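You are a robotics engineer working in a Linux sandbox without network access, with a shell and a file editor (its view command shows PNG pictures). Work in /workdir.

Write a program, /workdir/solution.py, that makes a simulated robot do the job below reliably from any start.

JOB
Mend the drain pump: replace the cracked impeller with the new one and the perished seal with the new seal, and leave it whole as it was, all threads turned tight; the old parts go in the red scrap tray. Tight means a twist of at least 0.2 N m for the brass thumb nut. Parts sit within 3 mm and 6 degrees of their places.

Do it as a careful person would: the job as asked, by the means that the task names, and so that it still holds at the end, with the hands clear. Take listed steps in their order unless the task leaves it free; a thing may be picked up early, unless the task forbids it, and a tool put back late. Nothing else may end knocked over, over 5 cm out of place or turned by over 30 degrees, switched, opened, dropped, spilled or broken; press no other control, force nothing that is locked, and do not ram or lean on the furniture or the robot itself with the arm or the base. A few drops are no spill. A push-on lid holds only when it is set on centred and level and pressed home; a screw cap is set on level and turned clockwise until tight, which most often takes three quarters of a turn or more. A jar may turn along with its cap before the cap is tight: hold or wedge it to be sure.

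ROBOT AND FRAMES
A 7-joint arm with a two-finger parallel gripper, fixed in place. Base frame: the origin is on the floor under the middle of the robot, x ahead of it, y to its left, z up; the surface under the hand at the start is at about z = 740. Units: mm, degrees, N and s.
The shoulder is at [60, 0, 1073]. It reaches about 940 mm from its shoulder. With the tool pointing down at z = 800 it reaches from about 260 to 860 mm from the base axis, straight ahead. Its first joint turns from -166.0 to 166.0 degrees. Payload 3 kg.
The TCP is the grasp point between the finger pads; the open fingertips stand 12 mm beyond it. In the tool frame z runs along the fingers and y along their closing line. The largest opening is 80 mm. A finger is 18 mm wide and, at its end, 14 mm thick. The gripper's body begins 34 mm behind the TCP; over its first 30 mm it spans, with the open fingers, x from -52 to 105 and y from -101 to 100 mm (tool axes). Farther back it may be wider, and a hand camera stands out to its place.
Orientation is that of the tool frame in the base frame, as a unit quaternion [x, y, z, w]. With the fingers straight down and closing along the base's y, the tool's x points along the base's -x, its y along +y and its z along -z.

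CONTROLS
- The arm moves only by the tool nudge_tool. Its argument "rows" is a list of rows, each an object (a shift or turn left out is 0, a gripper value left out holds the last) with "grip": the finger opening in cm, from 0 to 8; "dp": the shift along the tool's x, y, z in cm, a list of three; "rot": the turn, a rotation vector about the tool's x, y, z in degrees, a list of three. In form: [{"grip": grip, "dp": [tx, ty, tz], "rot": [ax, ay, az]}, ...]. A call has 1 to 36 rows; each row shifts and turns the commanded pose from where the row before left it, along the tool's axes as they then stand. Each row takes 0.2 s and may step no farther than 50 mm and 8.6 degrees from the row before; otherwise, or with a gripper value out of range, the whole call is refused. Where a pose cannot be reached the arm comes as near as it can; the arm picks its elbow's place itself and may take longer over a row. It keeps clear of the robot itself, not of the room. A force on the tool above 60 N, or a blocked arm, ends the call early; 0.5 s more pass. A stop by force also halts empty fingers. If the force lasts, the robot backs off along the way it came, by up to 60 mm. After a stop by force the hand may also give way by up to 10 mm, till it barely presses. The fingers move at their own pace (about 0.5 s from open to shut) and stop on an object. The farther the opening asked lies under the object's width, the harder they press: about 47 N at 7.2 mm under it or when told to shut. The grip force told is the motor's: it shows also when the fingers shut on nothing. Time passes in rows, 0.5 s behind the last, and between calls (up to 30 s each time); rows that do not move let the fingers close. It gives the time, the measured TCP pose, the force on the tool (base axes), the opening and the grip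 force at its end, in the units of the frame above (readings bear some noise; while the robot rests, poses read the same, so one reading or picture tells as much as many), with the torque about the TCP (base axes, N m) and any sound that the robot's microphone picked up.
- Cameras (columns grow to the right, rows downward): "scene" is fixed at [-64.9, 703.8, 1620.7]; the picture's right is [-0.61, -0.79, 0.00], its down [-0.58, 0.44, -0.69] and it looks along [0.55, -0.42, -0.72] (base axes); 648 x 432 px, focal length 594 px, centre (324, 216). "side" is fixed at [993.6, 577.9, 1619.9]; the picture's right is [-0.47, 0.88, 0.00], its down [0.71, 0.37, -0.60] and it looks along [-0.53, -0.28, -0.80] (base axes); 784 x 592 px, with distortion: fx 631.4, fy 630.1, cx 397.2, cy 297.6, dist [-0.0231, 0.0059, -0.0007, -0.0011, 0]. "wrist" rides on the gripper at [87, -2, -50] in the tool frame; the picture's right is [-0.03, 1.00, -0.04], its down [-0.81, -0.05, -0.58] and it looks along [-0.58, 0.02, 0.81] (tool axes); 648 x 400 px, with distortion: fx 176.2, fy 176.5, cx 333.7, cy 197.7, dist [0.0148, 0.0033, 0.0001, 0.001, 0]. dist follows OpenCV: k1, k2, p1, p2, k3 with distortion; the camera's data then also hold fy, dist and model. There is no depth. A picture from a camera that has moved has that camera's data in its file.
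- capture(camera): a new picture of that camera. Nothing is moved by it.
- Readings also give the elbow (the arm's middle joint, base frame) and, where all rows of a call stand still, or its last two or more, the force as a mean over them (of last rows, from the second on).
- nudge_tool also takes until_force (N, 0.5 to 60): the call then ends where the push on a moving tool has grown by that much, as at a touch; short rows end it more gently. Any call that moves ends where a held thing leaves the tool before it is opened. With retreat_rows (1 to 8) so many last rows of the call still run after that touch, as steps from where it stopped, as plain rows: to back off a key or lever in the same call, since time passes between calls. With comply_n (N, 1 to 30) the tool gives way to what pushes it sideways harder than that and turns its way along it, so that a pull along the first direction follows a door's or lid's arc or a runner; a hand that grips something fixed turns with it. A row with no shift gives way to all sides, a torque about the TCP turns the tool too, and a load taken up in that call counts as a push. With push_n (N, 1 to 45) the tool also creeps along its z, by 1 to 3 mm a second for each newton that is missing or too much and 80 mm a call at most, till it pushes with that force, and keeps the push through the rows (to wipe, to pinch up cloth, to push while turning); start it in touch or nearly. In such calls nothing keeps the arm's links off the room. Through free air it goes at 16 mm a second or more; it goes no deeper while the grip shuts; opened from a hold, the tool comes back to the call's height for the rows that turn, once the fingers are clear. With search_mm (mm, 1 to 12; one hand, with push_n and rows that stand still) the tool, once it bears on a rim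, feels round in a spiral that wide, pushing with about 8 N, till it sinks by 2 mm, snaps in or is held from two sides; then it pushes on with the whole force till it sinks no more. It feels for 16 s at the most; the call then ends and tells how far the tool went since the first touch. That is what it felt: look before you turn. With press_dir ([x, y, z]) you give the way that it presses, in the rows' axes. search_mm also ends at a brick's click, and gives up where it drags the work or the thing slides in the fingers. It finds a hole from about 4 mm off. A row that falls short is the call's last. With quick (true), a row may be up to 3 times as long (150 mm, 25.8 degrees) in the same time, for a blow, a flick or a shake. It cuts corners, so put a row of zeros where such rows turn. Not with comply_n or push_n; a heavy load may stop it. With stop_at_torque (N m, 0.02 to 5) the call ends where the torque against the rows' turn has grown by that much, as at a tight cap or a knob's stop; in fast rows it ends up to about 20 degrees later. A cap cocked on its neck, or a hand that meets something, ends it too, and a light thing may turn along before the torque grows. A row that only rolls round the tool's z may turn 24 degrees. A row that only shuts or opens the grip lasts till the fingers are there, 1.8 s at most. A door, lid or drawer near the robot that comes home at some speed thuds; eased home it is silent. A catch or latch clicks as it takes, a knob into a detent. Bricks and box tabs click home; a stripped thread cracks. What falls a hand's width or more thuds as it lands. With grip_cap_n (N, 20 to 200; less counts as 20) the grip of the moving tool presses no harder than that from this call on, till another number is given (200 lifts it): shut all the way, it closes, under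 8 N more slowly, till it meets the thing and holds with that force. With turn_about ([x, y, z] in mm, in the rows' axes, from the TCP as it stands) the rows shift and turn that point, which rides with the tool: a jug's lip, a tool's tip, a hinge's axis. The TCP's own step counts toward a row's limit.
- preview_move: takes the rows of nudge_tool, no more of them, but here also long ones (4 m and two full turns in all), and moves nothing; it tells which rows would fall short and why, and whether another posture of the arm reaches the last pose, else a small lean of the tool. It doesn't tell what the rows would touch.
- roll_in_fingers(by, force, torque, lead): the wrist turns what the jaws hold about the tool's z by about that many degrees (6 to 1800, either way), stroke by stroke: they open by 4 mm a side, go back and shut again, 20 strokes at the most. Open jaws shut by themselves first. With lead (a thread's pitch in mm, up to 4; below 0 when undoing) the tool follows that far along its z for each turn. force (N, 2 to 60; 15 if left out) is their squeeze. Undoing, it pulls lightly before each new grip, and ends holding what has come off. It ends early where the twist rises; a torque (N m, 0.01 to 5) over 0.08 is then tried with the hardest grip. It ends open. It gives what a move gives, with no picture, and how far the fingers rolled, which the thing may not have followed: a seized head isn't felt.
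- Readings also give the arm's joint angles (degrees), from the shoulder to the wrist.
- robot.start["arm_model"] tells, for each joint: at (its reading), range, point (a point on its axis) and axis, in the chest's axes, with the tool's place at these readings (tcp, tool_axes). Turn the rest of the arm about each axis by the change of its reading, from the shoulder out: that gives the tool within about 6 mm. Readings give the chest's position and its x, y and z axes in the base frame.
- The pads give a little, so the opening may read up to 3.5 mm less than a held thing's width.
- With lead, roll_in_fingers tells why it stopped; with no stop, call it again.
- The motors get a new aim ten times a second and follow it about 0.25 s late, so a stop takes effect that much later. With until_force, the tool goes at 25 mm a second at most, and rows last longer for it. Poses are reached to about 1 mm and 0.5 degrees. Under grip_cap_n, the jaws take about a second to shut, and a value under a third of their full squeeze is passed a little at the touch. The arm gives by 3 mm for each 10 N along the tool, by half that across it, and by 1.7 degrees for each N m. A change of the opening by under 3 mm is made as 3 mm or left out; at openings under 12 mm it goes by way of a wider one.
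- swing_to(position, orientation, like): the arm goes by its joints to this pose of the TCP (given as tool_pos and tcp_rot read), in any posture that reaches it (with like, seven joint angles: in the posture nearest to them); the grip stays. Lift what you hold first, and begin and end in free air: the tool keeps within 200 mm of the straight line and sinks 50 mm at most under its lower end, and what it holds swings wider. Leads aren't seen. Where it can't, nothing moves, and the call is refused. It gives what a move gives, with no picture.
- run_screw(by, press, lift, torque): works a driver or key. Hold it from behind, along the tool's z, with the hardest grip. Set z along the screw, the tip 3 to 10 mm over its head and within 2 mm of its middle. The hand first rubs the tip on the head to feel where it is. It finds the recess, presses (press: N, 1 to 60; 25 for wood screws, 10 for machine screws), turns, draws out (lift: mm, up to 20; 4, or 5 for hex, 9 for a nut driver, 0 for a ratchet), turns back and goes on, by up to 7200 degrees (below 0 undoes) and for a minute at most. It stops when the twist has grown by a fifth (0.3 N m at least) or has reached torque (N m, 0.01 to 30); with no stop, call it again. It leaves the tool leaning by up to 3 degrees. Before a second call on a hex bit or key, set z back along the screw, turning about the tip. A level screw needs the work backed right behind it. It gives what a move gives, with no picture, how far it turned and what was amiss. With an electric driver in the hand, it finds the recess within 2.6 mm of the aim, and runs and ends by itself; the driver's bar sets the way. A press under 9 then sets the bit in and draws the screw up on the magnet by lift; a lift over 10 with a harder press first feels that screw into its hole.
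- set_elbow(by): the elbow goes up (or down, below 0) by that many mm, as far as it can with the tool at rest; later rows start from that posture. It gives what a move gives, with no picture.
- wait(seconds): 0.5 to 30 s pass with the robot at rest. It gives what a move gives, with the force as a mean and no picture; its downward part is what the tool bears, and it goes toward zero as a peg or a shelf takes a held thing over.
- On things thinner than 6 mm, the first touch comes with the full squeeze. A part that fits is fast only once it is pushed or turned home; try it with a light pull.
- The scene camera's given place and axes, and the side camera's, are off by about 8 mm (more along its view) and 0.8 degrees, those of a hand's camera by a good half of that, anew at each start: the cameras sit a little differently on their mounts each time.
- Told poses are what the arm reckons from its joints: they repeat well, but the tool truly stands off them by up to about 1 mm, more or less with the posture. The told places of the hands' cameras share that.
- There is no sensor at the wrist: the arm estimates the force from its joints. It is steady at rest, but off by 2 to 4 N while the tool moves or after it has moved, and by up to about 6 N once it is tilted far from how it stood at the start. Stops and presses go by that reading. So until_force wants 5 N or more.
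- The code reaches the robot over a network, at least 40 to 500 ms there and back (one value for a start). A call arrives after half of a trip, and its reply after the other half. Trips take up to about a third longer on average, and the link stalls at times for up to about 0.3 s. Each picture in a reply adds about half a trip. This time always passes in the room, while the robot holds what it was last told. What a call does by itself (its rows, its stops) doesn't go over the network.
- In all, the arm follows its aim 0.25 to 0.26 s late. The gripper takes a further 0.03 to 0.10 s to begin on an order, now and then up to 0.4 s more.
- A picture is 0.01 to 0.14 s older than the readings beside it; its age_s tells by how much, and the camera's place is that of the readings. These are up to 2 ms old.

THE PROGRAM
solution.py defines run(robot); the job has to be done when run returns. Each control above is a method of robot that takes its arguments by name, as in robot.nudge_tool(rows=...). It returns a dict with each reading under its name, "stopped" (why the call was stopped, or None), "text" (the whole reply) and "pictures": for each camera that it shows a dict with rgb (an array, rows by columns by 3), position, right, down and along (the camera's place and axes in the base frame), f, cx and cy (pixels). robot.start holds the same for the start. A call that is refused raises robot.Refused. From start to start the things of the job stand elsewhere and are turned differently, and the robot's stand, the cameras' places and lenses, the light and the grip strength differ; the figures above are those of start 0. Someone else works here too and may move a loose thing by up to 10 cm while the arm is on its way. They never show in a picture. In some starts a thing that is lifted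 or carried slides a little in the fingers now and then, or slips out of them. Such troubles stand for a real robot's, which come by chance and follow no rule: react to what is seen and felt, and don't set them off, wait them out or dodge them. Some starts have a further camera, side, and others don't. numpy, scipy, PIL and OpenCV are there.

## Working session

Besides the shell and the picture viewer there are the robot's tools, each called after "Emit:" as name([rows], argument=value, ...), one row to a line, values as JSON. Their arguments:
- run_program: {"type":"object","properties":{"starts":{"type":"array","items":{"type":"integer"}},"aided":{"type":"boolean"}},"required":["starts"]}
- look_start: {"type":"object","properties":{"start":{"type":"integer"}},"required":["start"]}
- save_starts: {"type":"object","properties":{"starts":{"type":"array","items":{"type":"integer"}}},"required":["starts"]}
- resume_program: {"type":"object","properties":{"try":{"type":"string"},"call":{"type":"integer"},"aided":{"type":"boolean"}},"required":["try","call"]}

Start 0 reads:
time: 0.0
tool_pos: [402.4, 86.1, 1134.2]
tcp_rot: [0.001, 1.0, 0.0, 0.0]
contact_force: [0.0, 0.0, 0.0]
torque: [-0.01, 0.0, 0.0]
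width: 79.9
gripper_force: 0.1
joint angles: [11.3, -37.4, 2.3, 144.4, 1.5, 73.1, 12.8]
elbow: [-65.0, -22.1, 1374.0]
chest position: [-0.0, 0.2, 1073.1]
chest axes: [[1.0, -0.0003, 0.0], [0.0003, 1.0, 0.0], [0.0, 0.0, 1.0]]
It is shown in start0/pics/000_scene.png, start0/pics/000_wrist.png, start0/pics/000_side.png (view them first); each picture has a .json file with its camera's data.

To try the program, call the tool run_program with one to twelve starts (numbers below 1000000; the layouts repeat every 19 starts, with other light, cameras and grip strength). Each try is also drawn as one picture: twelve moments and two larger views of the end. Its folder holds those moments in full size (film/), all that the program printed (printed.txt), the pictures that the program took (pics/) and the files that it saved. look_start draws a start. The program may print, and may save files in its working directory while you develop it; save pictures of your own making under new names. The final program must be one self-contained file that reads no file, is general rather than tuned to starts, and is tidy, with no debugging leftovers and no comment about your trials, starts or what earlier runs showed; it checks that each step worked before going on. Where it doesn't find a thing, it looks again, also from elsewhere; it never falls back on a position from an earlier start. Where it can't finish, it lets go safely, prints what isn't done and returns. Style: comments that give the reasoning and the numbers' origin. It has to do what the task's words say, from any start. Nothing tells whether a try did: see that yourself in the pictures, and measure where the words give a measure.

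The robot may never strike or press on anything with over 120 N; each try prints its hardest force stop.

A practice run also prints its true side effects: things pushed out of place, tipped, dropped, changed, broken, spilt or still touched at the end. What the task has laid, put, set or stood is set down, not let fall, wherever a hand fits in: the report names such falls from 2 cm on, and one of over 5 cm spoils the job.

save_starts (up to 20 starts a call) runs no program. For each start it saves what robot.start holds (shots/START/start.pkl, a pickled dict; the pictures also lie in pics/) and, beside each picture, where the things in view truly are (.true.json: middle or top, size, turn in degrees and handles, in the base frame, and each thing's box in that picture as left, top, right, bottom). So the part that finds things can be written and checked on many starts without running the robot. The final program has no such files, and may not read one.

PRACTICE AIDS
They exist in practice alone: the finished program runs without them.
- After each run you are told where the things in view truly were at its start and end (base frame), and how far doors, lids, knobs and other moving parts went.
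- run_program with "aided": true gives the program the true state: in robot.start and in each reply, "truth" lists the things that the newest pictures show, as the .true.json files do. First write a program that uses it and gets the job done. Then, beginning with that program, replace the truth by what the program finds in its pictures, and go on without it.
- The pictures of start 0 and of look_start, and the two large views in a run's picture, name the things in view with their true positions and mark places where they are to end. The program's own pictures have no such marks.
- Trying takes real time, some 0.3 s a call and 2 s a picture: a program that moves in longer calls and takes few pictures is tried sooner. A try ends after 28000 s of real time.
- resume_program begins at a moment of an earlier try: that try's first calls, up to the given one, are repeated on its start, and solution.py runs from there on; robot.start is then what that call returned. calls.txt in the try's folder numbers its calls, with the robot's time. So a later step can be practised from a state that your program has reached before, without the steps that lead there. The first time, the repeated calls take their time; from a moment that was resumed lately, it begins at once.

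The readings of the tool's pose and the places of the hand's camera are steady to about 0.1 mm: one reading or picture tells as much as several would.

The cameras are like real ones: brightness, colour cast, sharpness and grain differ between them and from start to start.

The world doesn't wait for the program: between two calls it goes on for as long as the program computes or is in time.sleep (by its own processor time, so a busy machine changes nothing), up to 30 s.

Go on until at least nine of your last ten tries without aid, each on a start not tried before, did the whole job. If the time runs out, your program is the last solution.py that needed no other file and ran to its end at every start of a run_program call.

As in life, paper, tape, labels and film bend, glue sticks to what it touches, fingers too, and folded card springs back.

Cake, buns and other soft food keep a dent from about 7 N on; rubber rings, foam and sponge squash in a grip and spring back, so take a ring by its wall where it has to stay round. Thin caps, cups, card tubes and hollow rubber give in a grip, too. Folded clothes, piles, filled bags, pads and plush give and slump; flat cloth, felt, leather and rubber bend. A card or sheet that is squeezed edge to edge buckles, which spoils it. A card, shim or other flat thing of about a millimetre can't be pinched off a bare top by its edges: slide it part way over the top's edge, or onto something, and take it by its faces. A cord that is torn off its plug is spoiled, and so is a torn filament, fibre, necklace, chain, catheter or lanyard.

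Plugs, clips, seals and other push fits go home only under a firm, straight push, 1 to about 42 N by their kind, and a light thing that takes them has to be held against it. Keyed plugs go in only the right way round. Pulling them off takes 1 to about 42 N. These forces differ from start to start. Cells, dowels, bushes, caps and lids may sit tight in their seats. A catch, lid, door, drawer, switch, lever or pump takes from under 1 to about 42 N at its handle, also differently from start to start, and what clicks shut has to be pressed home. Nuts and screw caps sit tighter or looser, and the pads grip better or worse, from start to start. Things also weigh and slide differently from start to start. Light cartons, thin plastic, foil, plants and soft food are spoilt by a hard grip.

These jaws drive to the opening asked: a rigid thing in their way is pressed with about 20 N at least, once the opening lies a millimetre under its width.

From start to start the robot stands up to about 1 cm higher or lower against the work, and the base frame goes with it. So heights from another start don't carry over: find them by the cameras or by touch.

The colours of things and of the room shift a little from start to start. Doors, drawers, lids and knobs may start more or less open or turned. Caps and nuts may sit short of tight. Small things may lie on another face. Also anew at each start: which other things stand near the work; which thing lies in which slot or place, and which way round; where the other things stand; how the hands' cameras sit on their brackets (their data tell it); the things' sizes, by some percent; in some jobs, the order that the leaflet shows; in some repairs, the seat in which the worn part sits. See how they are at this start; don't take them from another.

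```bash
cd /workdir && ls -laR . | head -50 && cat start0/pics/*.json; nproc; free -g; python3 -V
```

```text
.:
total 16
drwxr-xr-x  4 agent agent 4096 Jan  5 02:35 .
drwxr-xr-x 22 root  root  4096 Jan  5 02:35 ..
drwxr-xr-x  2 agent agent 4096 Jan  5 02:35 pics
drwxr-xr-x  3 agent agent 4096 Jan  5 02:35 start0

./pics:
total 8
drwxr-xr-x 2 agent agent 4096 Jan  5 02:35 .
drwxr-xr-x 4 agent agent 4096 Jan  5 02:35 ..

./start0:
total 12
drwxr-xr-x 3 agent agent 4096 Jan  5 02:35 .
drwxr-xr-x 4 agent agent 4096 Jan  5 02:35 ..
drwxr-xr-x 2 agent agent 4096 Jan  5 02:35 pics

./start0/pics:
total 1384
drwxr-xr-x 2 agent agent   4096 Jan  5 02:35 .
drwxr-xr-x 3 agent agent   4096 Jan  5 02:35 ..
-rw-r--r-- 1 agent agent    196 Jan  1  1970 000_scene.json
-rw-r--r-- 1 agent agent 381142 Jan  1  1970 000_scene.png
-rw-r--r-- 1 agent agent    274 Jan  1  1970 000_side.json
-rw-r--r-- 1 agent agent 615985 Jan  1  1970 000_side.png
-rw-r--r-- 1 agent agent    271 Jan  1  1970 000_wrist.json
-rw-r--r-- 1 agent agent 390505 Jan  1  1970 000_wrist.png
{"position": [-64.9, 703.8, 1620.7], "right": [-0.6086, -0.7935, 0.0], "down": [-0.5753, 0.4412, -0.6888], "along": [0.5465, -0.4192, -0.725], "f": 593.5, "cx": 324.0, "cy": 216.0, "age_s": 0.031}{"position": [993.6, 577.9, 1619.9], "right": [-0.466, 0.8848, 0.0], "down": [0.7107, 0.3743, -0.5956], "along": [-0.527, -0.2776, -0.8032], "f": 631.4, "cx": 397.2, "cy": 297.6, "fy": 630.1, "dist": [-0.0231, 0.0059, -0.0007, -0.0011, 0], "model": "radial", "age_s": 0.022}{"position": [315.7, 84.9, 1183.9], "right": [0.0361, 0.9983, 0.0446], "down": [0.8125, -0.0553, 0.5803], "along": [0.5818, 0.0154, -0.8132], "f": 176.2, "cx": 333.7, "cy": 197.7, "fy": 176.5, "dist": [0.0148, 0.0033, 0.0001, 0.001, 0], "model": "radial", "age_s": 0.042}2
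               total        used        free      shared  buff/cache   available
Mem:               3           0           3           0           0           3
Swap:              0           0           0
Python 3.13.15
```

View /workdir/start0/pics/000_scene.png

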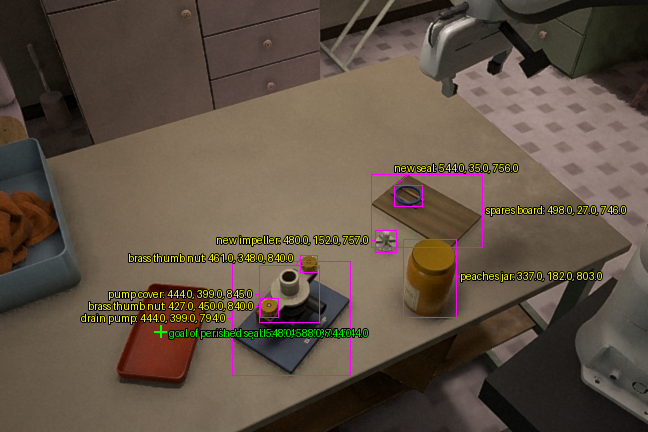

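View /workdir/start0/pics/000_wrist.png

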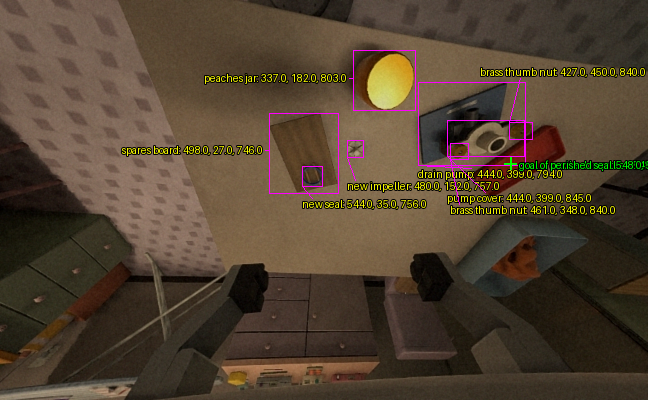

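View /workdir/start0/pics/000_side.png

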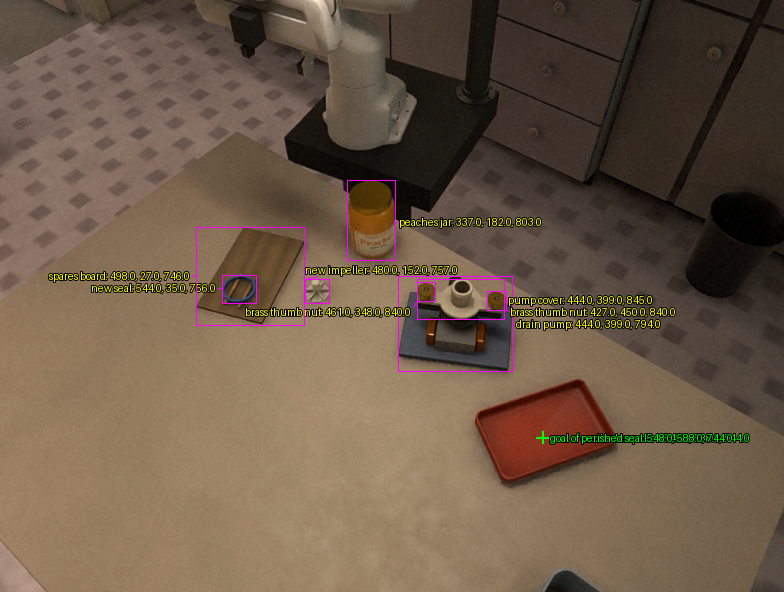

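Emit:
save_starts(starts=[0,1,2,3,4,5,6,7,8,9,10,11,12,13,14,15,16,17,18,19])

```text
shots/0: start.pkl, pics/000_scene.true.json, pics/000_wrist.true.json, pics/000_side.true.json
shots/1: start.pkl, pics/000_scene.true.json, pics/000_wrist.true.json, pics/000_side.true.json
shots/2: start.pkl, pics/000_scene.true.json, pics/000_wrist.true.json, pics/000_side.true.json
shots/3: start.pkl, pics/000_scene.true.json, pics/000_wrist.true.json, pics/000_side.true.json
shots/4: start.pkl, pics/000_scene.true.json, pics/000_wrist.true.json, pics/000_side.true.json
shots/5: start.pkl, pics/000_scene.true.json, pics/000_wrist.true.json, pics/000_side.true.json
shots/6: start.pkl, pics/000_scene.true.json, pics/000_wrist.true.json, pics/000_side.true.json
shots/7: start.pkl, pics/000_scene.true.json, pics/000_wrist.true.json, pics/000_side.true.json
shots/8: start.pkl, pics/000_scene.true.json, pics/000_wrist.true.json, pics/000_side.true.json
shots/9: start.pkl, pics/000_scene.true.json, pics/000_wrist.true.json, pics/000_side.true.json
shots/10: start.pkl, pics/000_scene.true.json, pics/000_wrist.true.json, pics/000_side.true.json
shots/11: start.pkl, pics/000_scene.true.json, pics/000_wrist.true.json, pics/000_side.true.json
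shots/12: start.pkl, pics/000_scene.true.json, pics/000_wrist.true.json, pics/000_side.true.json
shots/13: start.pkl, pics/000_scene.true.json, pics/000_wrist.true.json, pics/000_side.true.json
shots/14: start.pkl, pics/000_scene.true.json, pics/000_wrist.true.json, pics/000_side.true.json
shots/15: start.pkl, pics/000_scene.true.json, pics/000_wrist.true.json, pics/000_side.true.json
shots/16: start.pkl, pics/000_scene.true.json, pics/000_wrist.true.json, pics/000_side.true.json
shots/17: start.pkl, pics/000_scene.true.json, pics/000_wrist.true.json, pics/000_side.true.json
shots/18: start.pkl, pics/000_scene.true.json, pics/000_wrist.true.json, pics/000_side.true.json
shots/19: start.pkl, pics/000_scene.true.json, pics/000_wrist.true.json, pics/000_side.true.json
```

```bash
cd /workdir && ls -R shots/0 && cat shots/0/pics/000_scene.true.json && python3 -c "
import pickle
d=pickle.load(open('shots/0/start.pkl','rb'))
for k,v in d.items():
    if k=='pictures':
        for c,p in v.items(): print(c,{a:(b if a!='rgb' else b.shape) for a,b in p.items()})
    else: print(k,':',v)
"; pip list 2>/dev/null
```

```text
shots/0:
pics
start.pkl

shots/0/pics:
000_scene.json
000_scene.png
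000_scene.true.json
000_side.json
000_side.png
000_side.true.json
000_wrist.json
000_wrist.png
000_wrist.true.json
{"time_s": 0.0, "things": [{"name": "drain pump", "centre": [444.0, 399.0, 794.0], "size": [176.0, 127.0, 108.0], "yaw": -72.0, "tilt": 0, "foot_top_z": [740.0, 848.0], "box": [232, 261, 350, 375]}, {"name": "new impeller", "centre": [480.0, 152.0, 757.0], "size": [41.0, 39.0, 34.0], "yaw": -2.0, "tilt": 0, "foot_top_z": [740.0, 774.0], "box": [375, 230, 396, 252]}, {"name": "new seal", "centre": [544.0, 35.0, 756.0], "size": [57.0, 57.0, 7.0], "yaw": -79.0, "tilt": 0, "foot_top_z": [753.0, 760.0], "box": [394, 185, 422, 206]}, {"name": "pump cover", "centre": [444.0, 399.0, 845.0], "size": [133.0, 65.0, 39.0], "yaw": -72.0, "tilt": 0, "foot_top_z": [825.0, 864.0], "box": [259, 265, 319, 322]}, {"name": "brass thumb nut", "centre": [427.0, 450.0, 840.0], "size": [28.0, 28.0, 17.0], "yaw": -72.0, "tilt": 0, "foot_top_z": [831.0, 848.0], "box": [260, 298, 278, 317]}, {"name": "brass thumb nut", "centre": [461.0, 348.0, 840.0], "size": [28.0, 28.0, 17.0], "yaw": -72.0, "tilt": 0, "foot_top_z": [831.0, 848.0], "box": [300, 255, 317, 272]}, {"name": "pump scrap", "top": [548.0, 588.0, 744.0], "size": [106.0, 176.0], "yaw": -133.0}, {"name": "peaches jar", "centre": [337.0, 182.0, 803.0], "size": [80.0, 80.0, 125.0], "yaw": 137.0, "tilt": 0, "foot_top_z": [740.0, 865.0], "box": [403, 239, 456, 317]}, {"name": "spares board", "centre": [498.0, 27.0, 746.0], "size": [122.0, 190.0, 13.0], "yaw": -79.0, "tilt": 0, "foot_top_z": [740.0, 753.0], "box": [371, 174, 482, 247]}]}stopped : None
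text : time: 0.0
tool_pos: [402.4, 86.1, 1134.2]
tcp_rot: [0.001, 1.0, 0.0, 0.0]
contact_force: [0.0, 0.0, 0.0]
torque: [-0.01, 0.0, 0.0]
width: 79.9
gripper_force: 0.1
joint angles: [11.3, -37.4, 2.3, 144.4, 1.5, 73.1, 12.8]
elbow: [-65.0, -22.1, 1374.0]
chest position: [-0.0, 0.2, 1073.1]
chest axes: [[1.0, -0.0003, 0.0], [0.0003, 1.0, 0.0], [0.0, 0.0, 1.0]]
time : 0.0
tool_pos : [402.4, 86.1, 1134.2]
tcp_rot : [0.001, 1.0, 0.0, 0.0]
contact_force : [0.0, 0.0, 0.0]
torque : [-0.01, 0.0, 0.0]
width : 79.9
gripper_force : 0.1
joint angles : [11.3, -37.4, 2.3, 144.4, 1.5, 73.1, 12.8]
elbow : [-65.0, -22.1, 1374.0]
chest position : [-0.0, 0.2, 1073.1]
chest axes : [[1.0, -0.0003, 0.0], [0.0003, 1.0, 0.0], [0.0, 0.0, 1.0]]
scene {'position': array([ -64.9,  703.8, 1620.7]), 'right': array([-0.6086, -0.7935,  0.    ]), 'down': array([-0.5753,  0.4412, -0.6888]), 'along': array([ 0.5465, -0.4192, -0.725 ]), 'f': 593.5, 'cx': 324.0, 'cy': 216.0, 'age_s': 0.031, 'rgb': (432, 648, 3)}
wrist {'position': array([ 315.7,   84.9, 1183.9]), 'right': array([0.0361, 0.9983, 0.0446]), 'down': array([ 0.8125, -0.0553,  0.5803]), 'along': array([ 0.5818,  0.0154, -0.8132]), 'f': 176.2, 'cx': 333.7, 'cy': 197.7, 'fy': 176.5, 'dist': array([0.0148, 0.0033, 0.0001, 0.001 , 0.    ]), 'model': 'radial', 'age_s': 0.042, 'rgb': (400, 648, 3)}
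side {'position': array([ 993.6,  577.9, 1619.9]), 'right': array([-0.466 ,  0.8848,  0.    ]), 'down': array([ 0.7107,  0.3743, -0.5956]), 'along': array([-0.527 , -0.2776, -0.8032]), 'f': 631.4, 'cx': 397.2, 'cy': 297.6, 'fy': 630.1, 'dist': array([-0.0231,  0.0059, -0.0007, -0.0011,  0.    ]), 'model': 'radial', 'age_s': 0.022, 'rgb': (592, 784, 3)}
arm_model : {'at': [11.32, -37.43, 2.31, 144.35, 1.52, 73.06, 12.81], 'range': [[-164.0, 164.0], [-99.0, 99.0], [-164.0, 164.0], [6.0, 174.0], [-164.0, 164.0], [-33.0, 179.0], [-209.0, 119.0]], 'point': [[60.0, 0.0, 0.0], [60.0, 0.0, 0.0], [-128.3, -37.7, 250.9], [-64.8, -21.6, 301.0], [316.5, 66.7, 268.0], [316.5, 66.7, 268.0], [402.3, 86.1, 161.0]], 'axis': [[0.0, 0.0, 1.0], [-0.1963, 0.9805, 0.0], [-0.596, -0.1193, 0.7941], [-0.2275, 0.9735, -0.0245], [0.9331, 0.2107, -0.2914], [-0.22, 0.9755, 0.0009], [-0.0001, 0.0009, -1.0]], 'slides': [False, False, False, False, False, False, False], 'tcp': [402.3, 86.2, 61.0], 'tool_axes': [[-1.0, 0.0018, 0.0001], [0.0018, 1.0, 0.0009], [-0.0001, 0.0009, -1.0]]}
```

```bash
cd /workdir && python3 -c "
import json,glob
for s in range(20):
    T={}
    for f in glob.glob(f'shots/{s}/pics/*.true.json'):
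        d=json.load(open(f))
        if s==0 and 'wrist' in f: print(d)
" ; mkdir -p tmp; python3 -c "
import pickle,numpy as np,cv2
for cam,sc in (('scene',1),('side',0.82),('wrist',1)):
  for g in range(0,20,6):
    ims=[]
    for s in range(g,min(20,g+6)):
        d=pickle.load(open(f'shots/{s}/start.pkl','rb'))
        if cam not in d['pictures']: print(s,'no',cam); continue
        im=cv2.resize(np.array(d['pictures'][cam]['rgb'])[:,:,::-1],None,fx=sc,fy=sc).copy()
        cv2.putText(im,str(s),(5,25),0,1,(255,255,255),2)
        ims.append(im)
    print(cam,[i.shape for i in ims])
    H=max(i.shape[0] for i in ims);W=max(i.shape[1] for i in ims)
    out=np.zeros((H*2,W*3,3),np.uint8)
    for i,im in enumerate(ims): out[(i//3)*H:(i//3)*H+im.shape[0],(i%3)*W:(i%3)*W+im.shape[1]]=im
    cv2.imwrite(f'tmp/m_{cam}_{g}.png',out)
"
```

```text
{'time_s': 0.0, 'things': [{'name': 'drain pump', 'centre': [444.0, 399.0, 794.0], 'size': [176.0, 127.0, 108.0], 'yaw': -72.0, 'tilt': 0, 'foot_top_z': [740.0, 848.0], 'box': [418, 82, 525, 165]}, {'name': 'new impeller', 'centre': [480.0, 152.0, 757.0], 'size': [41.0, 39.0, 34.0], 'yaw': -2.0, 'tilt': 0, 'foot_top_z': [740.0, 774.0], 'box': [347, 140, 363, 157]}, {'name': 'new seal', 'centre': [544.0, 35.0, 756.0], 'size': [57.0, 57.0, 7.0], 'yaw': -79.0, 'tilt': 0, 'foot_top_z': [753.0, 760.0], 'box': [302, 166, 322, 186]}, {'name': 'pump cover', 'centre': [444.0, 399.0, 845.0], 'size': [133.0, 65.0, 39.0], 'yaw': -72.0, 'tilt': 0, 'foot_top_z': [825.0, 864.0], 'box': [447, 120, 524, 156]}, {'name': 'brass thumb nut', 'centre': [427.0, 450.0, 840.0], 'size': [28.0, 28.0, 17.0], 'yaw': -72.0, 'tilt': 0, 'foot_top_z': [831.0, 848.0], 'box': [509, 122, 532, 139]}, {'name': 'brass thumb nut', 'centre': [461.0, 348.0, 840.0], 'size':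 [28.0, 28.0, 17.0], 'yaw': -72.0, 'tilt': 0, 'foot_top_z': [831.0, 848.0], 'box': [450, 143, 468, 159]}, {'name': 'pump scrap', 'top': [548.0, 588.0, 744.0], 'size': [106.0, 176.0], 'yaw': -133.0}, {'name': 'peaches jar', 'centre': [337.0, 182.0, 803.0], 'size': [80.0, 80.0, 125.0], 'yaw': 137.0, 'tilt': 0, 'foot_top_z': [740.0, 865.0], 'box': [353, 50, 415, 110]}, {'name': 'spares board', 'centre': [498.0, 27.0, 746.0], 'size': [122.0, 190.0, 13.0], 'yaw': -79.0, 'tilt': 0, 'foot_top_z': [740.0, 753.0], 'box': [269, 113, 338, 193]}]}
scene [(432, 648, 3), (432, 648, 3), (432, 648, 3), (432, 648, 3), (432, 648, 3), (432, 648, 3)]
scene [(432, 648, 3), (432, 648, 3), (432, 648, 3), (432, 648, 3), (432, 648, 3), (432, 648, 3)]
scene [(432, 648, 3), (432, 648, 3), (432, 648, 3), (432, 648, 3), (432, 648, 3), (432, 648, 3)]
scene [(432, 648, 3), (432, 648, 3)]
side [(485, 643, 3), (485, 643, 3), (485, 643, 3), (485, 643, 3), (485, 643, 3), (485, 643, 3)]
side [(485, 643, 3), (485, 643, 3), (485, 643, 3), (485, 643, 3), (485, 643, 3), (485, 643, 3)]
side [(485, 643, 3), (485, 643, 3), (485, 643, 3), (485, 643, 3), (485, 643, 3), (485, 643, 3)]
side [(485, 643, 3), (485, 643, 3)]
wrist [(400, 648, 3), (400, 648, 3), (400, 648, 3), (400, 648, 3), (400, 648, 3), (400, 648, 3)]
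wrist [(400, 648, 3), (400, 648, 3), (400, 648, 3), (400, 648, 3), (400, 648, 3), (400, 648, 3)]
wrist [(400, 648, 3), (400, 648, 3), (400, 648, 3), (400, 648, 3), (400, 648, 3), (400, 648, 3)]
wrist [(400, 648, 3), (400, 648, 3)]
```

View /workdir/tmp/m_scene_0.png

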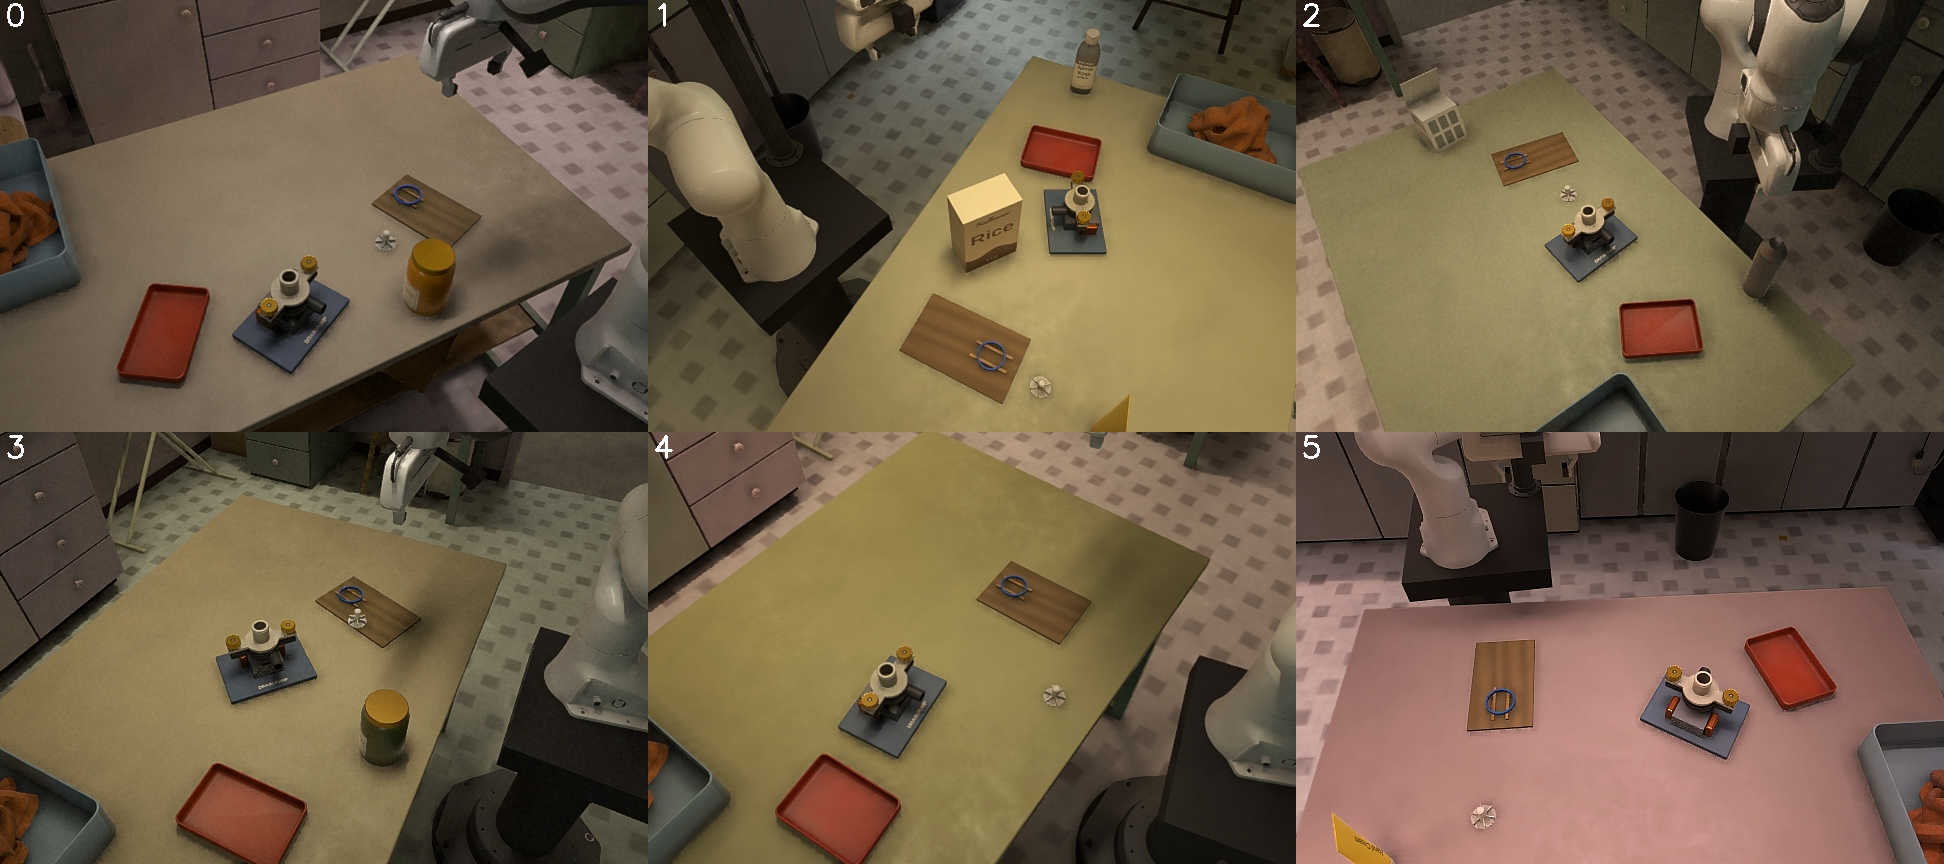

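View /workdir/tmp/m_scene_6.png

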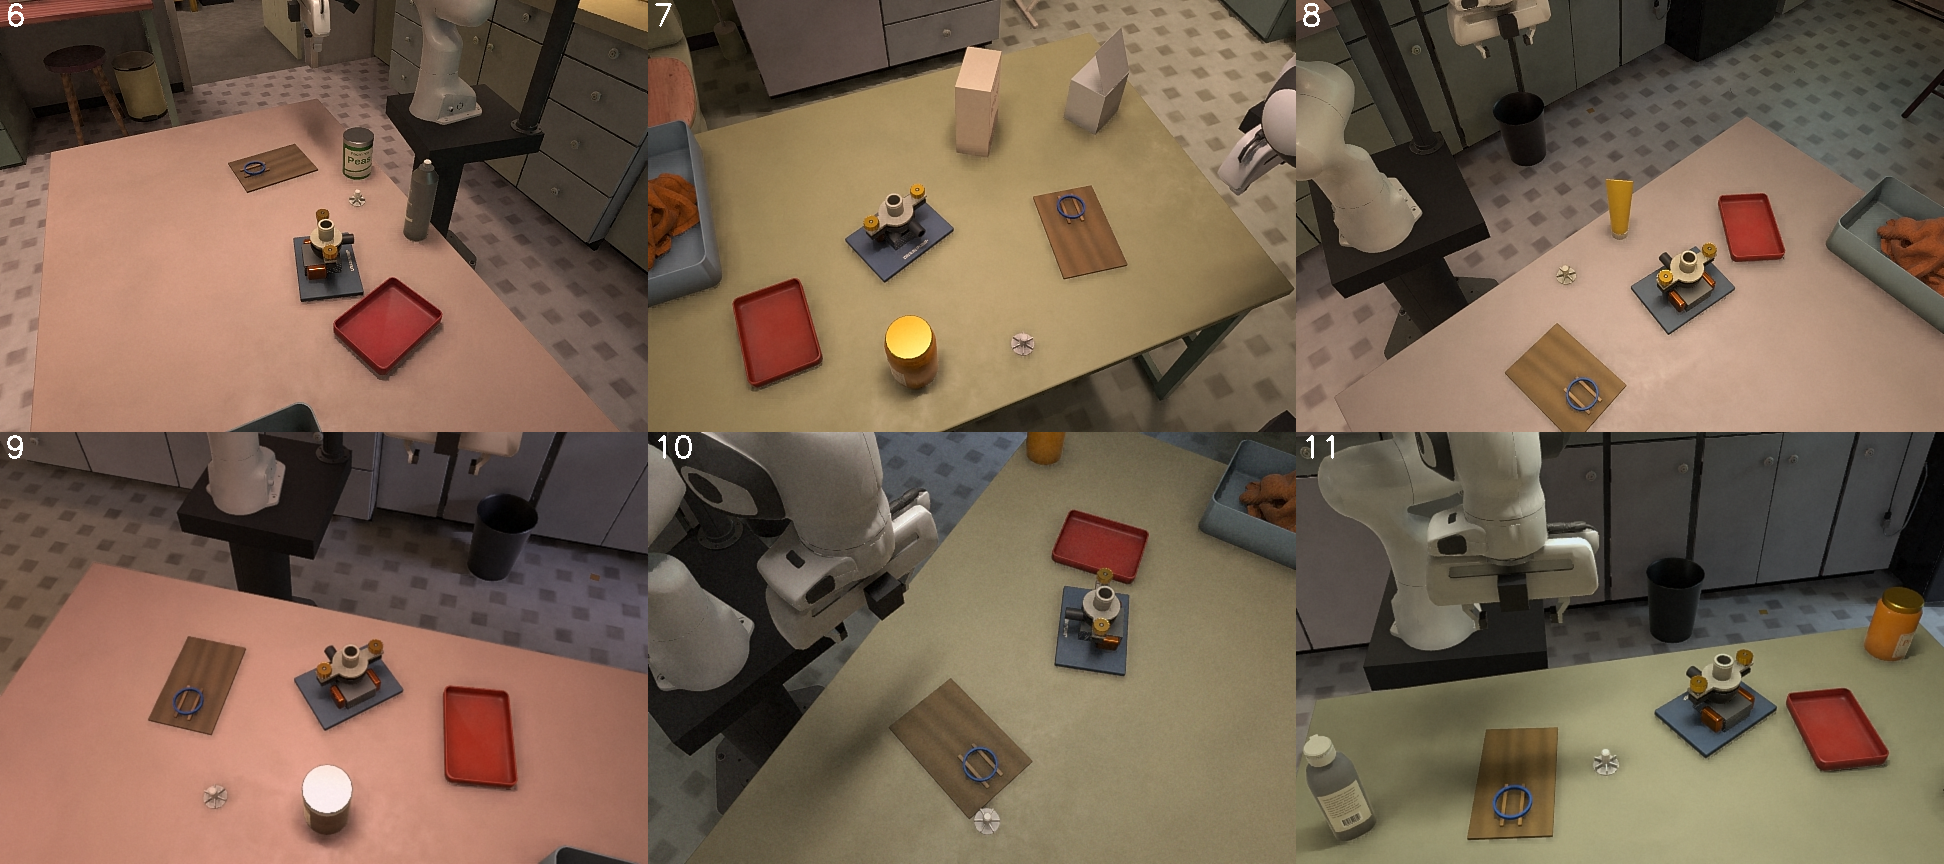

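View /workdir/tmp/m_scene_12.png

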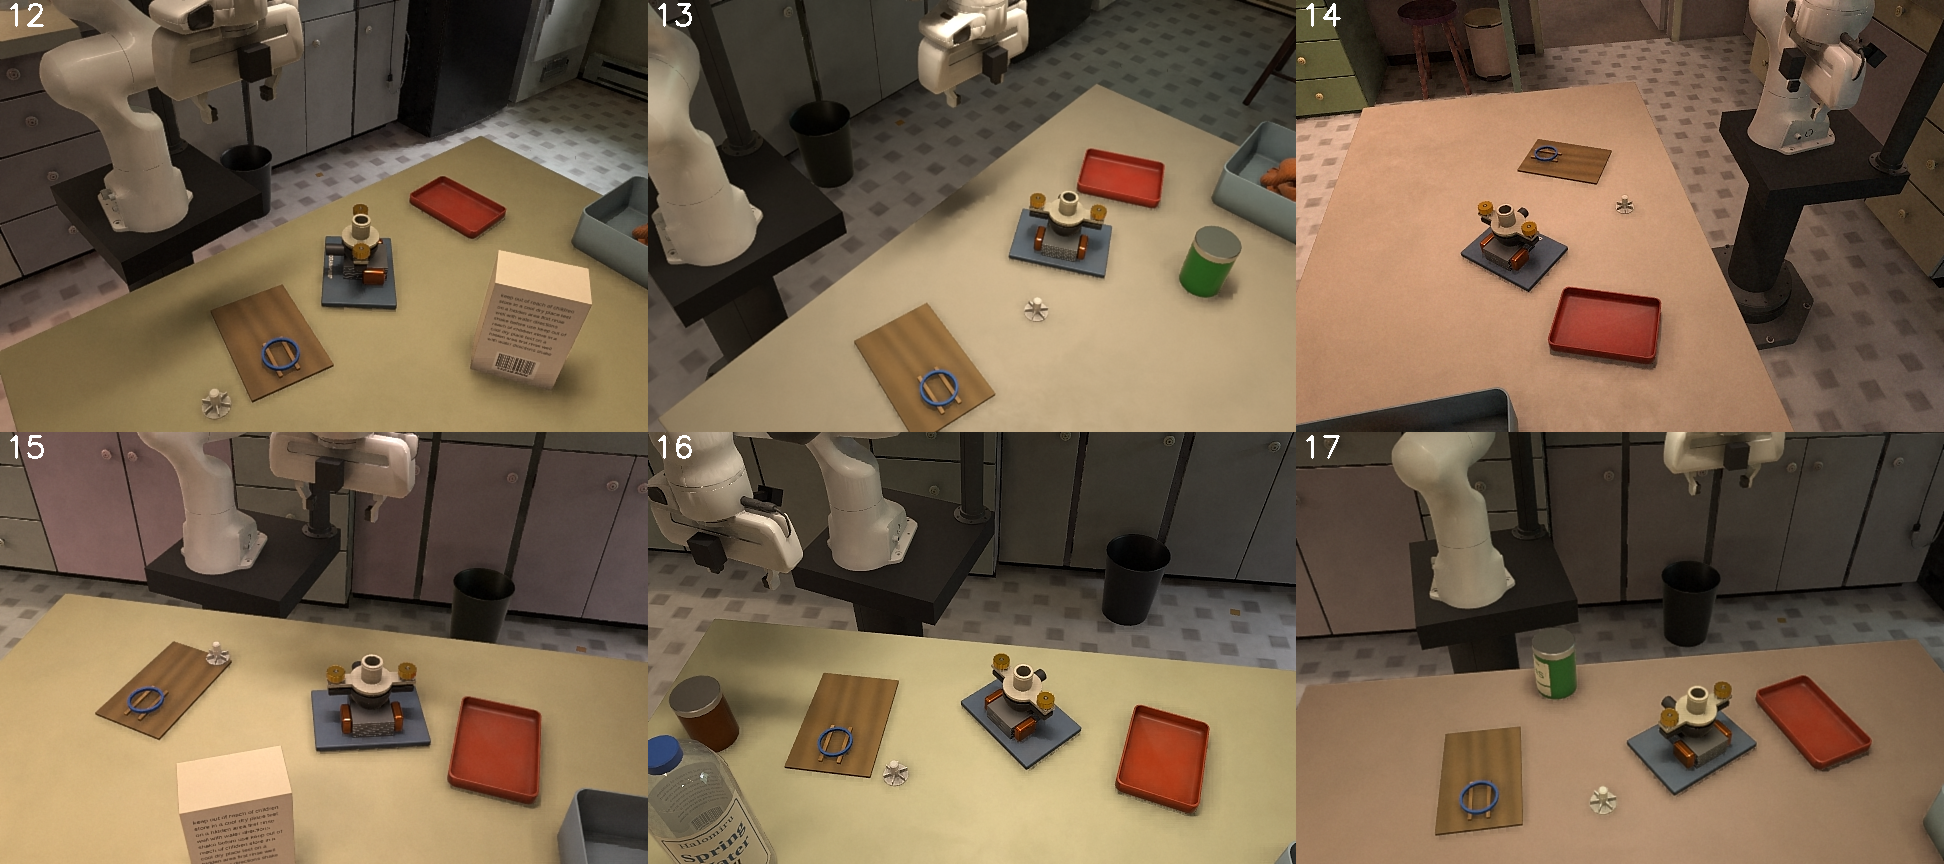

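```bash
cd /workdir && python3 -c "
import json,glob,pickle
for s in range(20):
    T={}
    for f in glob.glob(f'shots/{s}/pics/*.true.json'):
        d=json.load(open(f))
        for t in d['things']: T[(t['name'],tuple(t.get('centre',t.get('top'))))]=t
    d=pickle.load(open(f'shots/{s}/start.pkl','rb'))
    print('==',s,d['tool_pos'],d['chest position'][2],d['pictures']['wrist']['f'])
    print('; '.join(f\"{k[0]} {[int(x) for x in k[1]]} {[int(x) for x in t['size']]} {int(t['yaw'])}\"+(f\" tilt {t['tilt']}\" if t.get('tilt') else '') for k,t in sorted(T.items())).replace(', ',','))
"; python3 -c "import cv2,scipy,numpy;print(cv2.__version__,scipy.__version__,numpy.__version__)"; python3 -c "import matplotlib"; python3 -c "import torch"; python3 -c "import sklearn"; which gcc g++
```

```text
== 0 [402.4, 86.1, 1134.2] 1073.1 176.2
brass thumb nut [427,450,840] [28,28,17] -72; brass thumb nut [461,348,840] [28,28,17] -72; drain pump [444,399,794] [176,127,108] -72; new impeller [480,152,757] [41,39,34] -2; new seal [544,35,756] [57,57,7] -79; peaches jar [337,182,803] [80,80,125] 137; pump cover [444,399,845] [133,65,39] -72; pump scrap [548,588,744] [106,176] -133; spares board [498,27,746] [122,190,13] -79
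== 1 [73.2, 381.8, 1060.1] 1073.2 177.1
brass thumb nut [452,512,828] [27,27,16] -49; brass thumb nut [519,435,828] [27,27,16] -49; drain pump [485,474,785] [167,121,102] -49; new impeller [644,141,750] [39,37,32] 175; new seal [543,122,749] [54,54,6] -75; perished seal [485,474,811] [54,54,6] -49; pump cover [485,474,833] [126,61,37] -49; pump scrap [352,611,738] [120,170] -66; rice box [381,292,829] [120,70,190] 67
== 2 [175.7, 466.5, 1056.1] 1073.1 191.5
brass thumb nut [425,357,834] [29,29,17] -142; brass thumb nut [511,424,834] [29,29,17] -142; drain pump [468,390,788] [179,129,109] -142; lubricant can [115,529,828] [52,52,190] 19; new impeller [524,240,751] [42,40,35] 33; new seal [668,120,748] [58,58,7] -68; perished seal [468,390,816] [58,58,7] -142; pump cover [468,390,840] [135,66,40] -142; pump scrap [332,613,737] [106,153] -89; red scrap tray [332,613,746] [111,159,24] -89
== 3 [436.9, 71.6, 1083.0] 1073.2 260.1
brass thumb nut [607,209,841] [29,29,17] -131; brass thumb nut [679,291,841] [29,29,17] -131; drain pump [643,250,795] [179,129,109] -131; new impeller [531,41,764] [42,40,35] -63; new seal [579,-26,756] [58,58,7] -109; perished seal [643,250,823] [58,58,7] -131; pickles jar [360,318,803] [80,80,125] 93; pump cover [643,250,846] [135,65,40] -131; pump scrap [508,541,744] [113,175] -89; spares board [529,-9,746] [131,212,12] -110
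== 4 [437.5, -184.4, 1137.2] 1073.0 209.8
brass thumb nut [650,133,829] [28,28,16] -96; brass thumb nut [661,238,829] [28,28,16] -96; drain pump [655,185,785] [173,125,106] -96; new impeller [392,58,749] [40,38,34] 120; new seal [547,-155,748] [56,56,7] -103; perished seal [655,185,812] [56,56,7] -96; pump cover [655,185,835] [130,63,38] -96; pump scrap [648,393,736] [117,160] -99; spares board [499,-144,738] [132,197,12] -103
== 5 [365.2, 218.4, 1143.6] 1072.8 214.8
brass thumb nut [574,420,842] [29,29,17] -127; brass thumb nut [639,507,842] [29,29,17] -127; drain pump [607,464,796] [177,128,108] -127; new impeller [750,61,760] [41,39,34] -50; new seal [532,95,758] [57,57,7] -94; pump cover [607,464,848] [134,65,39] -127; pump scrap [533,675,747] [112,165] -79; spares board [480,99,749] [124,210,12] -94
== 6 [468.1, 127.9, 1046.2] 1073.0 197.5
brass thumb nut [541,518,841] [27,27,16] -96; brass thumb nut [552,619,841] [27,27,16] -96; drain pump [546,568,798] [166,120,102] -96; new impeller [425,384,764] [39,37,32] -82; new seal [645,207,763] [54,54,6] -75; peas tin [391,269,802] [75,75,110] 173; perished seal [546,568,825] [54,54,6] -96; pump cover [546,568,846] [126,61,37] -96; pump scrap [477,733,752] [115,156] -61; spares board [598,195,753] [141,196,12] -75
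== 7 [417.9, -169.8, 1076.5] 1073.0 228.6
brass thumb nut [804,265,844] [28,28,16] -83; brass thumb nut [817,160,844] [28,28,16] -83; drain pump [810,213,799] [172,124,105] -83; new impeller [499,155,763] [40,38,34] 22; new seal [667,-99,761] [56,56,7] -112; perished seal [810,213,826] [56,56,7] -83; pump cover [810,213,849] [130,63,38] -83; pump scrap [760,490,750] [114,162] -102; spares board [621,-81,752] [127,195,11] -112
== 8 [22.9, 390.3, 1077.0] 1073.1 186.2
brass thumb nut [534,580,835] [30,30,17] -85; brass thumb nut [545,469,835] [30,30,17] -85; drain pump [540,525,787] [183,132,112] -85; hand cream tube [342,480,824] [58,40,185] -126; new impeller [386,321,749] [43,41,36] -46; new seal [636,236,747] [59,59,7] -71; pump cover [540,524,840] [138,67,41] -85; pump scrap [483,749,736] [113,172] -116
== 9 [297.7, 473.9, 1104.4] 1073.0 217.2
brass thumb nut [485,430,838] [27,27,16] -45; brass thumb nut [558,357,838] [27,27,16] -45; drain pump [521,394,794] [169,122,104] -45; new impeller [790,236,759] [40,38,33] 144; new seal [642,123,759] [55,55,7] -88; pump cover [521,394,843] [128,62,38] -45; pump scrap [559,639,746] [112,176] -80
== 10 [388.2, 162.0, 1064.1] 1073.0 204.8
brass thumb nut [482,553,841] [27,27,16] -55; brass thumb nut [540,470,841] [27,27,16] -55; drain pump [511,511,798] [167,121,102] -55; new impeller [610,140,763] [39,37,32] -75; new seal [544,192,761] [54,54,6] -93; perished seal [511,511,824] [54,54,6] -55; pump cover [511,511,846] [126,61,37] -55; pump scrap [403,665,751] [120,156] -67; spares board [495,195,752] [134,197,11] -93
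== 11 [447.1, 188.0, 1038.0] 1073.0 191.2
brass thumb nut [342,546,837] [28,28,17] -60; brass thumb nut [397,453,837] [28,28,17] -60; drain pump [369,500,791] [176,127,108] -60; new impeller [457,295,755] [41,39,34] 178; new seal [517,149,752] [57,57,7] -96; peas tin [700,28,793] [75,75,110] 111; perished seal [369,500,819] [57,57,7] -60; pump cover [369,500,842] [133,65,39] -60; pump scrap [440,685,742] [111,153] -90; spares board [466,154,743] [121,208,11] -96; sports wash bottle [517,-77,827] [58,43,178] -64
== 12 [435.6, 1.2, 1129.9] 1072.9 237.3
brass thumb nut [462,222,847] [29,29,17] -46; brass thumb nut [539,142,847] [29,29,17] -46; drain pump [501,182,800] [182,132,111] -46; new impeller [549,-170,762] [43,40,35] -83; new seal [552,-50,760] [59,59,7] -106; perished seal [501,182,829] [59,59,7] -46; pump cover [501,182,852] [138,67,41] -46; pump scrap [513,480,748] [117,170] -92; spares board [505,-37,750] [137,197,13] -106
== 13 [352.8, 396.4, 1045.7] 1073.0 234.6
brass thumb nut [468,445,840] [29,29,17] -148; brass thumb nut [561,503,840] [29,29,17] -148; drain pump [514,474,794] [178,129,109] -148; new impeller [588,324,757] [42,40,35] -67; new seal [590,104,756] [58,58,7] -99; pump cover [514,474,846] [135,65,40] -148; pump scrap [482,700,744] [120,162] -60; red scrap tray [482,700,753] [127,168,26] -60
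== 14 [229.3, 343.3, 1060.9] 1073.1 209.0
brass thumb nut [707,354,844] [28,28,16] -41; brass thumb nut [788,284,844] [28,28,16] -41; drain pump [747,319,799] [174,126,106] -41; new impeller [507,222,762] [41,39,34] 83; new seal [667,12,761] [56,56,7] -114; perished seal [747,319,826] [56,56,7] -41; pump cover [747,319,849] [131,64,39] -41; pump scrap [591,520,750] [115,173] -109
== 15 [363.6, 425.6, 1086.4] 1073.1 233.1
brass thumb nut [399,557,848] [29,29,17] -63; brass thumb nut [449,458,848] [29,29,17] -63; drain pump [424,508,801] [182,132,111] -63; new impeller [388,201,769] [43,40,35] 78; new seal [540,152,761] [59,59,7] -93; perished seal [424,508,830] [59,59,7] -63; pump cover [424,508,853] [138,67,41] -63; pump scrap [411,714,749] [122,176] -85; red scrap tray [411,714,757] [129,183,24] -85
== 16 [494.2, 94.2, 1030.6] 1073.1 199.1
black beans tin [592,17,791] [75,75,110] -28; brass thumb nut [347,427,832] [27,27,16] -120; brass thumb nut [399,517,832] [27,27,16] -120; drain pump [373,472,788] [170,123,104] -120; new impeller [550,328,752] [40,38,33] -106; new seal [538,214,751] [55,55,7] -76; perished seal [373,472,815] [55,55,7] -120; pump cover [373,472,837] [129,62,38] -120; pump scrap [370,709,740] [115,158] -89; spares board [489,202,741] [139,201,11] -76; spring water bottle [770,197,883] [104,104,294] 149
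== 17 [361.1, 427.8, 1072.2] 1073.1 197.7
brass thumb nut [612,345,841] [29,29,17] -73; brass thumb nut [645,241,841] [29,29,17] -73; drain pump [628,293,795] [177,128,108] -73; new impeller [693,121,758] [41,39,34] -154; new seal [639,-57,756] [57,57,7] -99; peas tin [422,111,796] [75,75,110] -4; perished seal [628,293,823] [57,57,7] -73; pump cover [628,293,846] [134,65,39] -73; pump scrap [642,508,745] [108,175] -83; red scrap tray [642,508,753] [114,182,24] -83
== 18 [485.2, 68.5, 1077.5] 1073.1 211.1
brass thumb nut [712,181,833] [27,27,16] -133; brass thumb nut [782,255,833] [27,27,16] -133; drain pump [747,218,789] [167,121,102] -133; lubricant can [507,360,833] [52,52,190] 83; new impeller [788,32,755] [39,37,32] 19; new seal [649,-13,753] [54,54,6] -101; pump cover [747,218,838] [126,61,37] -133; pump scrap [635,553,743] [121,155] -114; spares board [597,-3,744] [131,209,12] -101
== 19 [89.1, 390.0, 1133.5] 1073.1 207.7
brass thumb nut [427,450,840] [28,28,17] -72; brass thumb nut [461,348,840] [28,28,17] -72; drain pump [444,399,794] [176,127,108] -72; new impeller [480,152,757] [41,39,34] -2; new seal [544,35,756] [57,57,7] -79; pump cover [444,399,845] [133,65,39] -72; pump scrap [548,588,744] [106,176] -133
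4.12.0 1.16.1 2.3.5Traceback (most recent call last):
  File "<string>", line 1, in <module>
    import matplotlib
ModuleNotFoundError: No module named 'matplotlib'
Traceback (most recent call last):
  File "<string>", line 1, in <module>
    import torch
ModuleNotFoundError: No module named 'torch'
Traceback (most recent call last):
  File "<string>", line 1, in <module>
    import sklearn
ModuleNotFoundError: No module named 'sklearn'
which: no gcc in (/usr/local/sbin:/usr/local/bin:/usr/sbin:/usr/bin:/sbin:/bin)
which: no g++ in (/usr/local/sbin:/usr/local/bin:/usr/sbin:/usr/bin:/sbin:/bin)
```

```bash
mkdir -p /workdir/dev && cd /workdir && cat > dev/base0.py <<'EOF'
import numpy as np, pickle, time, os
from scipy.spatial.transform import Rotation as Rot
import cv2
def down(yaw, pitch=0.0):
    return Rot.from_euler('z',yaw,degrees=True).as_matrix()@np.diag([-1.,1,-1])@Rot.from_euler('y',pitch,degrees=True).as_matrix()
class Arm:
    def __init__(s,robot):
        s.r=robot; s.take(robot.start); s.n=0; s.grip=s.last['width']; s.T={}
        s.note(robot.start)
    def note(s,rep):
        s.truth=rep.get('truth',getattr(s,'truth',None))
    def take(s,rep):
        s.last=rep
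        s.p=np.array(rep['tool_pos'],float); s.R=Rot.from_quat(rep['tcp_rot']).as_matrix()
        return rep
    def rows(s,p,R,step=40,ang=8,grip=None):
        rv=Rot.from_matrix(s.R.T@R).as_rotvec(degrees=True)
        d=np.array(p,float)-s.p
        n=int(max(1,np.ceil(np.linalg.norm(d)/step),np.ceil(np.linalg.norm(rv)/ang)))
        out=[];Rc=s.R.copy();dR=Rot.from_rotvec(rv/n,degrees=True).as_matrix()
        for i in range(n):
            row={'dp':(Rc.T@d/n/10).tolist(),'rot':(rv/n).tolist()}
            if grip is not None: row['grip']=grip/10
            out.append(row);Rc=Rc@dR
        return out
    def go(s,p,R=None,step=40,ang=8,grip=None,say=False,**kw):
        R=s.R if R is None else R
        rows=s.rows(p,R,step,ang,grip)
        for i in range(0,len(rows),36):
            rep=s.take(s.r.nudge_tool(rows=rows[i:i+36],**kw))
            if rep['stopped']: break
        if say or rep['stopped']: s.say('go %s'%np.round(p,1))
        return rep
    def say(s,t=''):
        r=s.last
        print(t,'| t',r['time'],'p',r['tool_pos'],'rpy',np.round(Rot.from_matrix(s.R@np.diag([-1.,1,-1])).as_euler('xyz',degrees=True),2),'F',r['contact_force'],'T',r['torque'],'w',r['width'],'g',r['gripper_force'],'q7',r['joint angles'][6],'stop',r['stopped'],{k:v for k,v in r.items() if k not in('time','tool_pos','tcp_rot','contact_force','torque','width','gripper_force','joint angles','stopped','text','pictures','elbow','chest position','chest axes','truth','arm_model')})
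    def jaw(s,w,n=1,**kw):
        return s.take(s.r.nudge_tool(rows=[{'grip':w/10}]+[{}]*(n-1),**kw))
    def snap(s,name,cam='wrist'):
        rep=s.r.capture(camera=cam)
        s.note(rep)
        pickle.dump(dict(rep=rep,last={k:v for k,v in s.last.items() if k!='pictures'}),open(f'{name}.pkl','wb'))
        return rep
    def aim(s,target,dist,yaw,pitch):
        R=down(yaw,pitch)
        cam=np.array([87,-2,-50.]);al=np.array([-.58,.02,.81])
        p=np.array(target,float)-R@(cam+al*dist)
        return p,R
def things(truth,name):
    t=truth['things'] if isinstance(truth,dict) else truth
    return [x for x in t if x['name']==name]
EOF
cat > dev/e1.py <<'EOF'
def run(robot):
    print(os.getcwd())
    a=Arm(robot); T=robot.start['truth']
    print(type(T), [t['name'] for t in T] if isinstance(T,list) else T.keys())
    cov=things(T,'pump cover')[0]; c=np.array(cov['centre']); yaw=cov['yaw']+90
    imp=np.array(things(T,'new impeller')[0]['centre']); seal=np.array(things(T,'new seal')[0]['centre'])
    t0=time.time()
    r=a.go(c+[0,0,150],down(yaw),say=True)
    print(r.keys(), r['pictures'].keys(), r['text'], time.time()-t0)
    a.go(c+[0,0,150],down(yaw),say=True)
    a.go(c+[0,0,150],down(yaw),say=True)
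    a.go(c+[0,0,35],down(yaw),say=True)
    r=a.snap('c0'); print(r.keys(), r['text'])
    p,R=a.aim(c,85,yaw,30); print(p)
    a.go(p+[0,0,40],R,say=True);a.go(p,R,say=True); a.snap('c1')
    a.go(c+[0,0,150],down(yaw),say=True)
    a.go(imp+[0,0,250],down(-90),say=True)
    a.go(imp+[0,0,10],down(-90)@np.eye(3),say=True) if False else None
    a.go(imp+[0,0,250],down(0),say=True)
    a.go(imp+[0,0,250],down(170),say=True)
    a.go(imp+[0,0,5],down(170),say=True); a.snap('i0')
    p,R=a.aim(imp,70,170,30); print(p)
    a.go(imp+[0,0,60],down(170));a.go(p+[0,0,40],R);a.go(p,R,say=True); a.snap('i1')
    a.go(imp+[0,0,150],down(170))
    a.go(seal+[0,0,150],down(170))
    a.go(seal+[0,0,20],down(170),say=True); a.snap('s0')
    p,R=a.aim(seal,80,170,30); print(p)
    a.go(p+[0,0,40],R);a.go(p,R,say=True); a.snap('s1')
    a.go(seal+[0,0,150],down(170))
EOF
cat dev/base0.py dev/e1.py > solution.py
```

```text
(no output)
```

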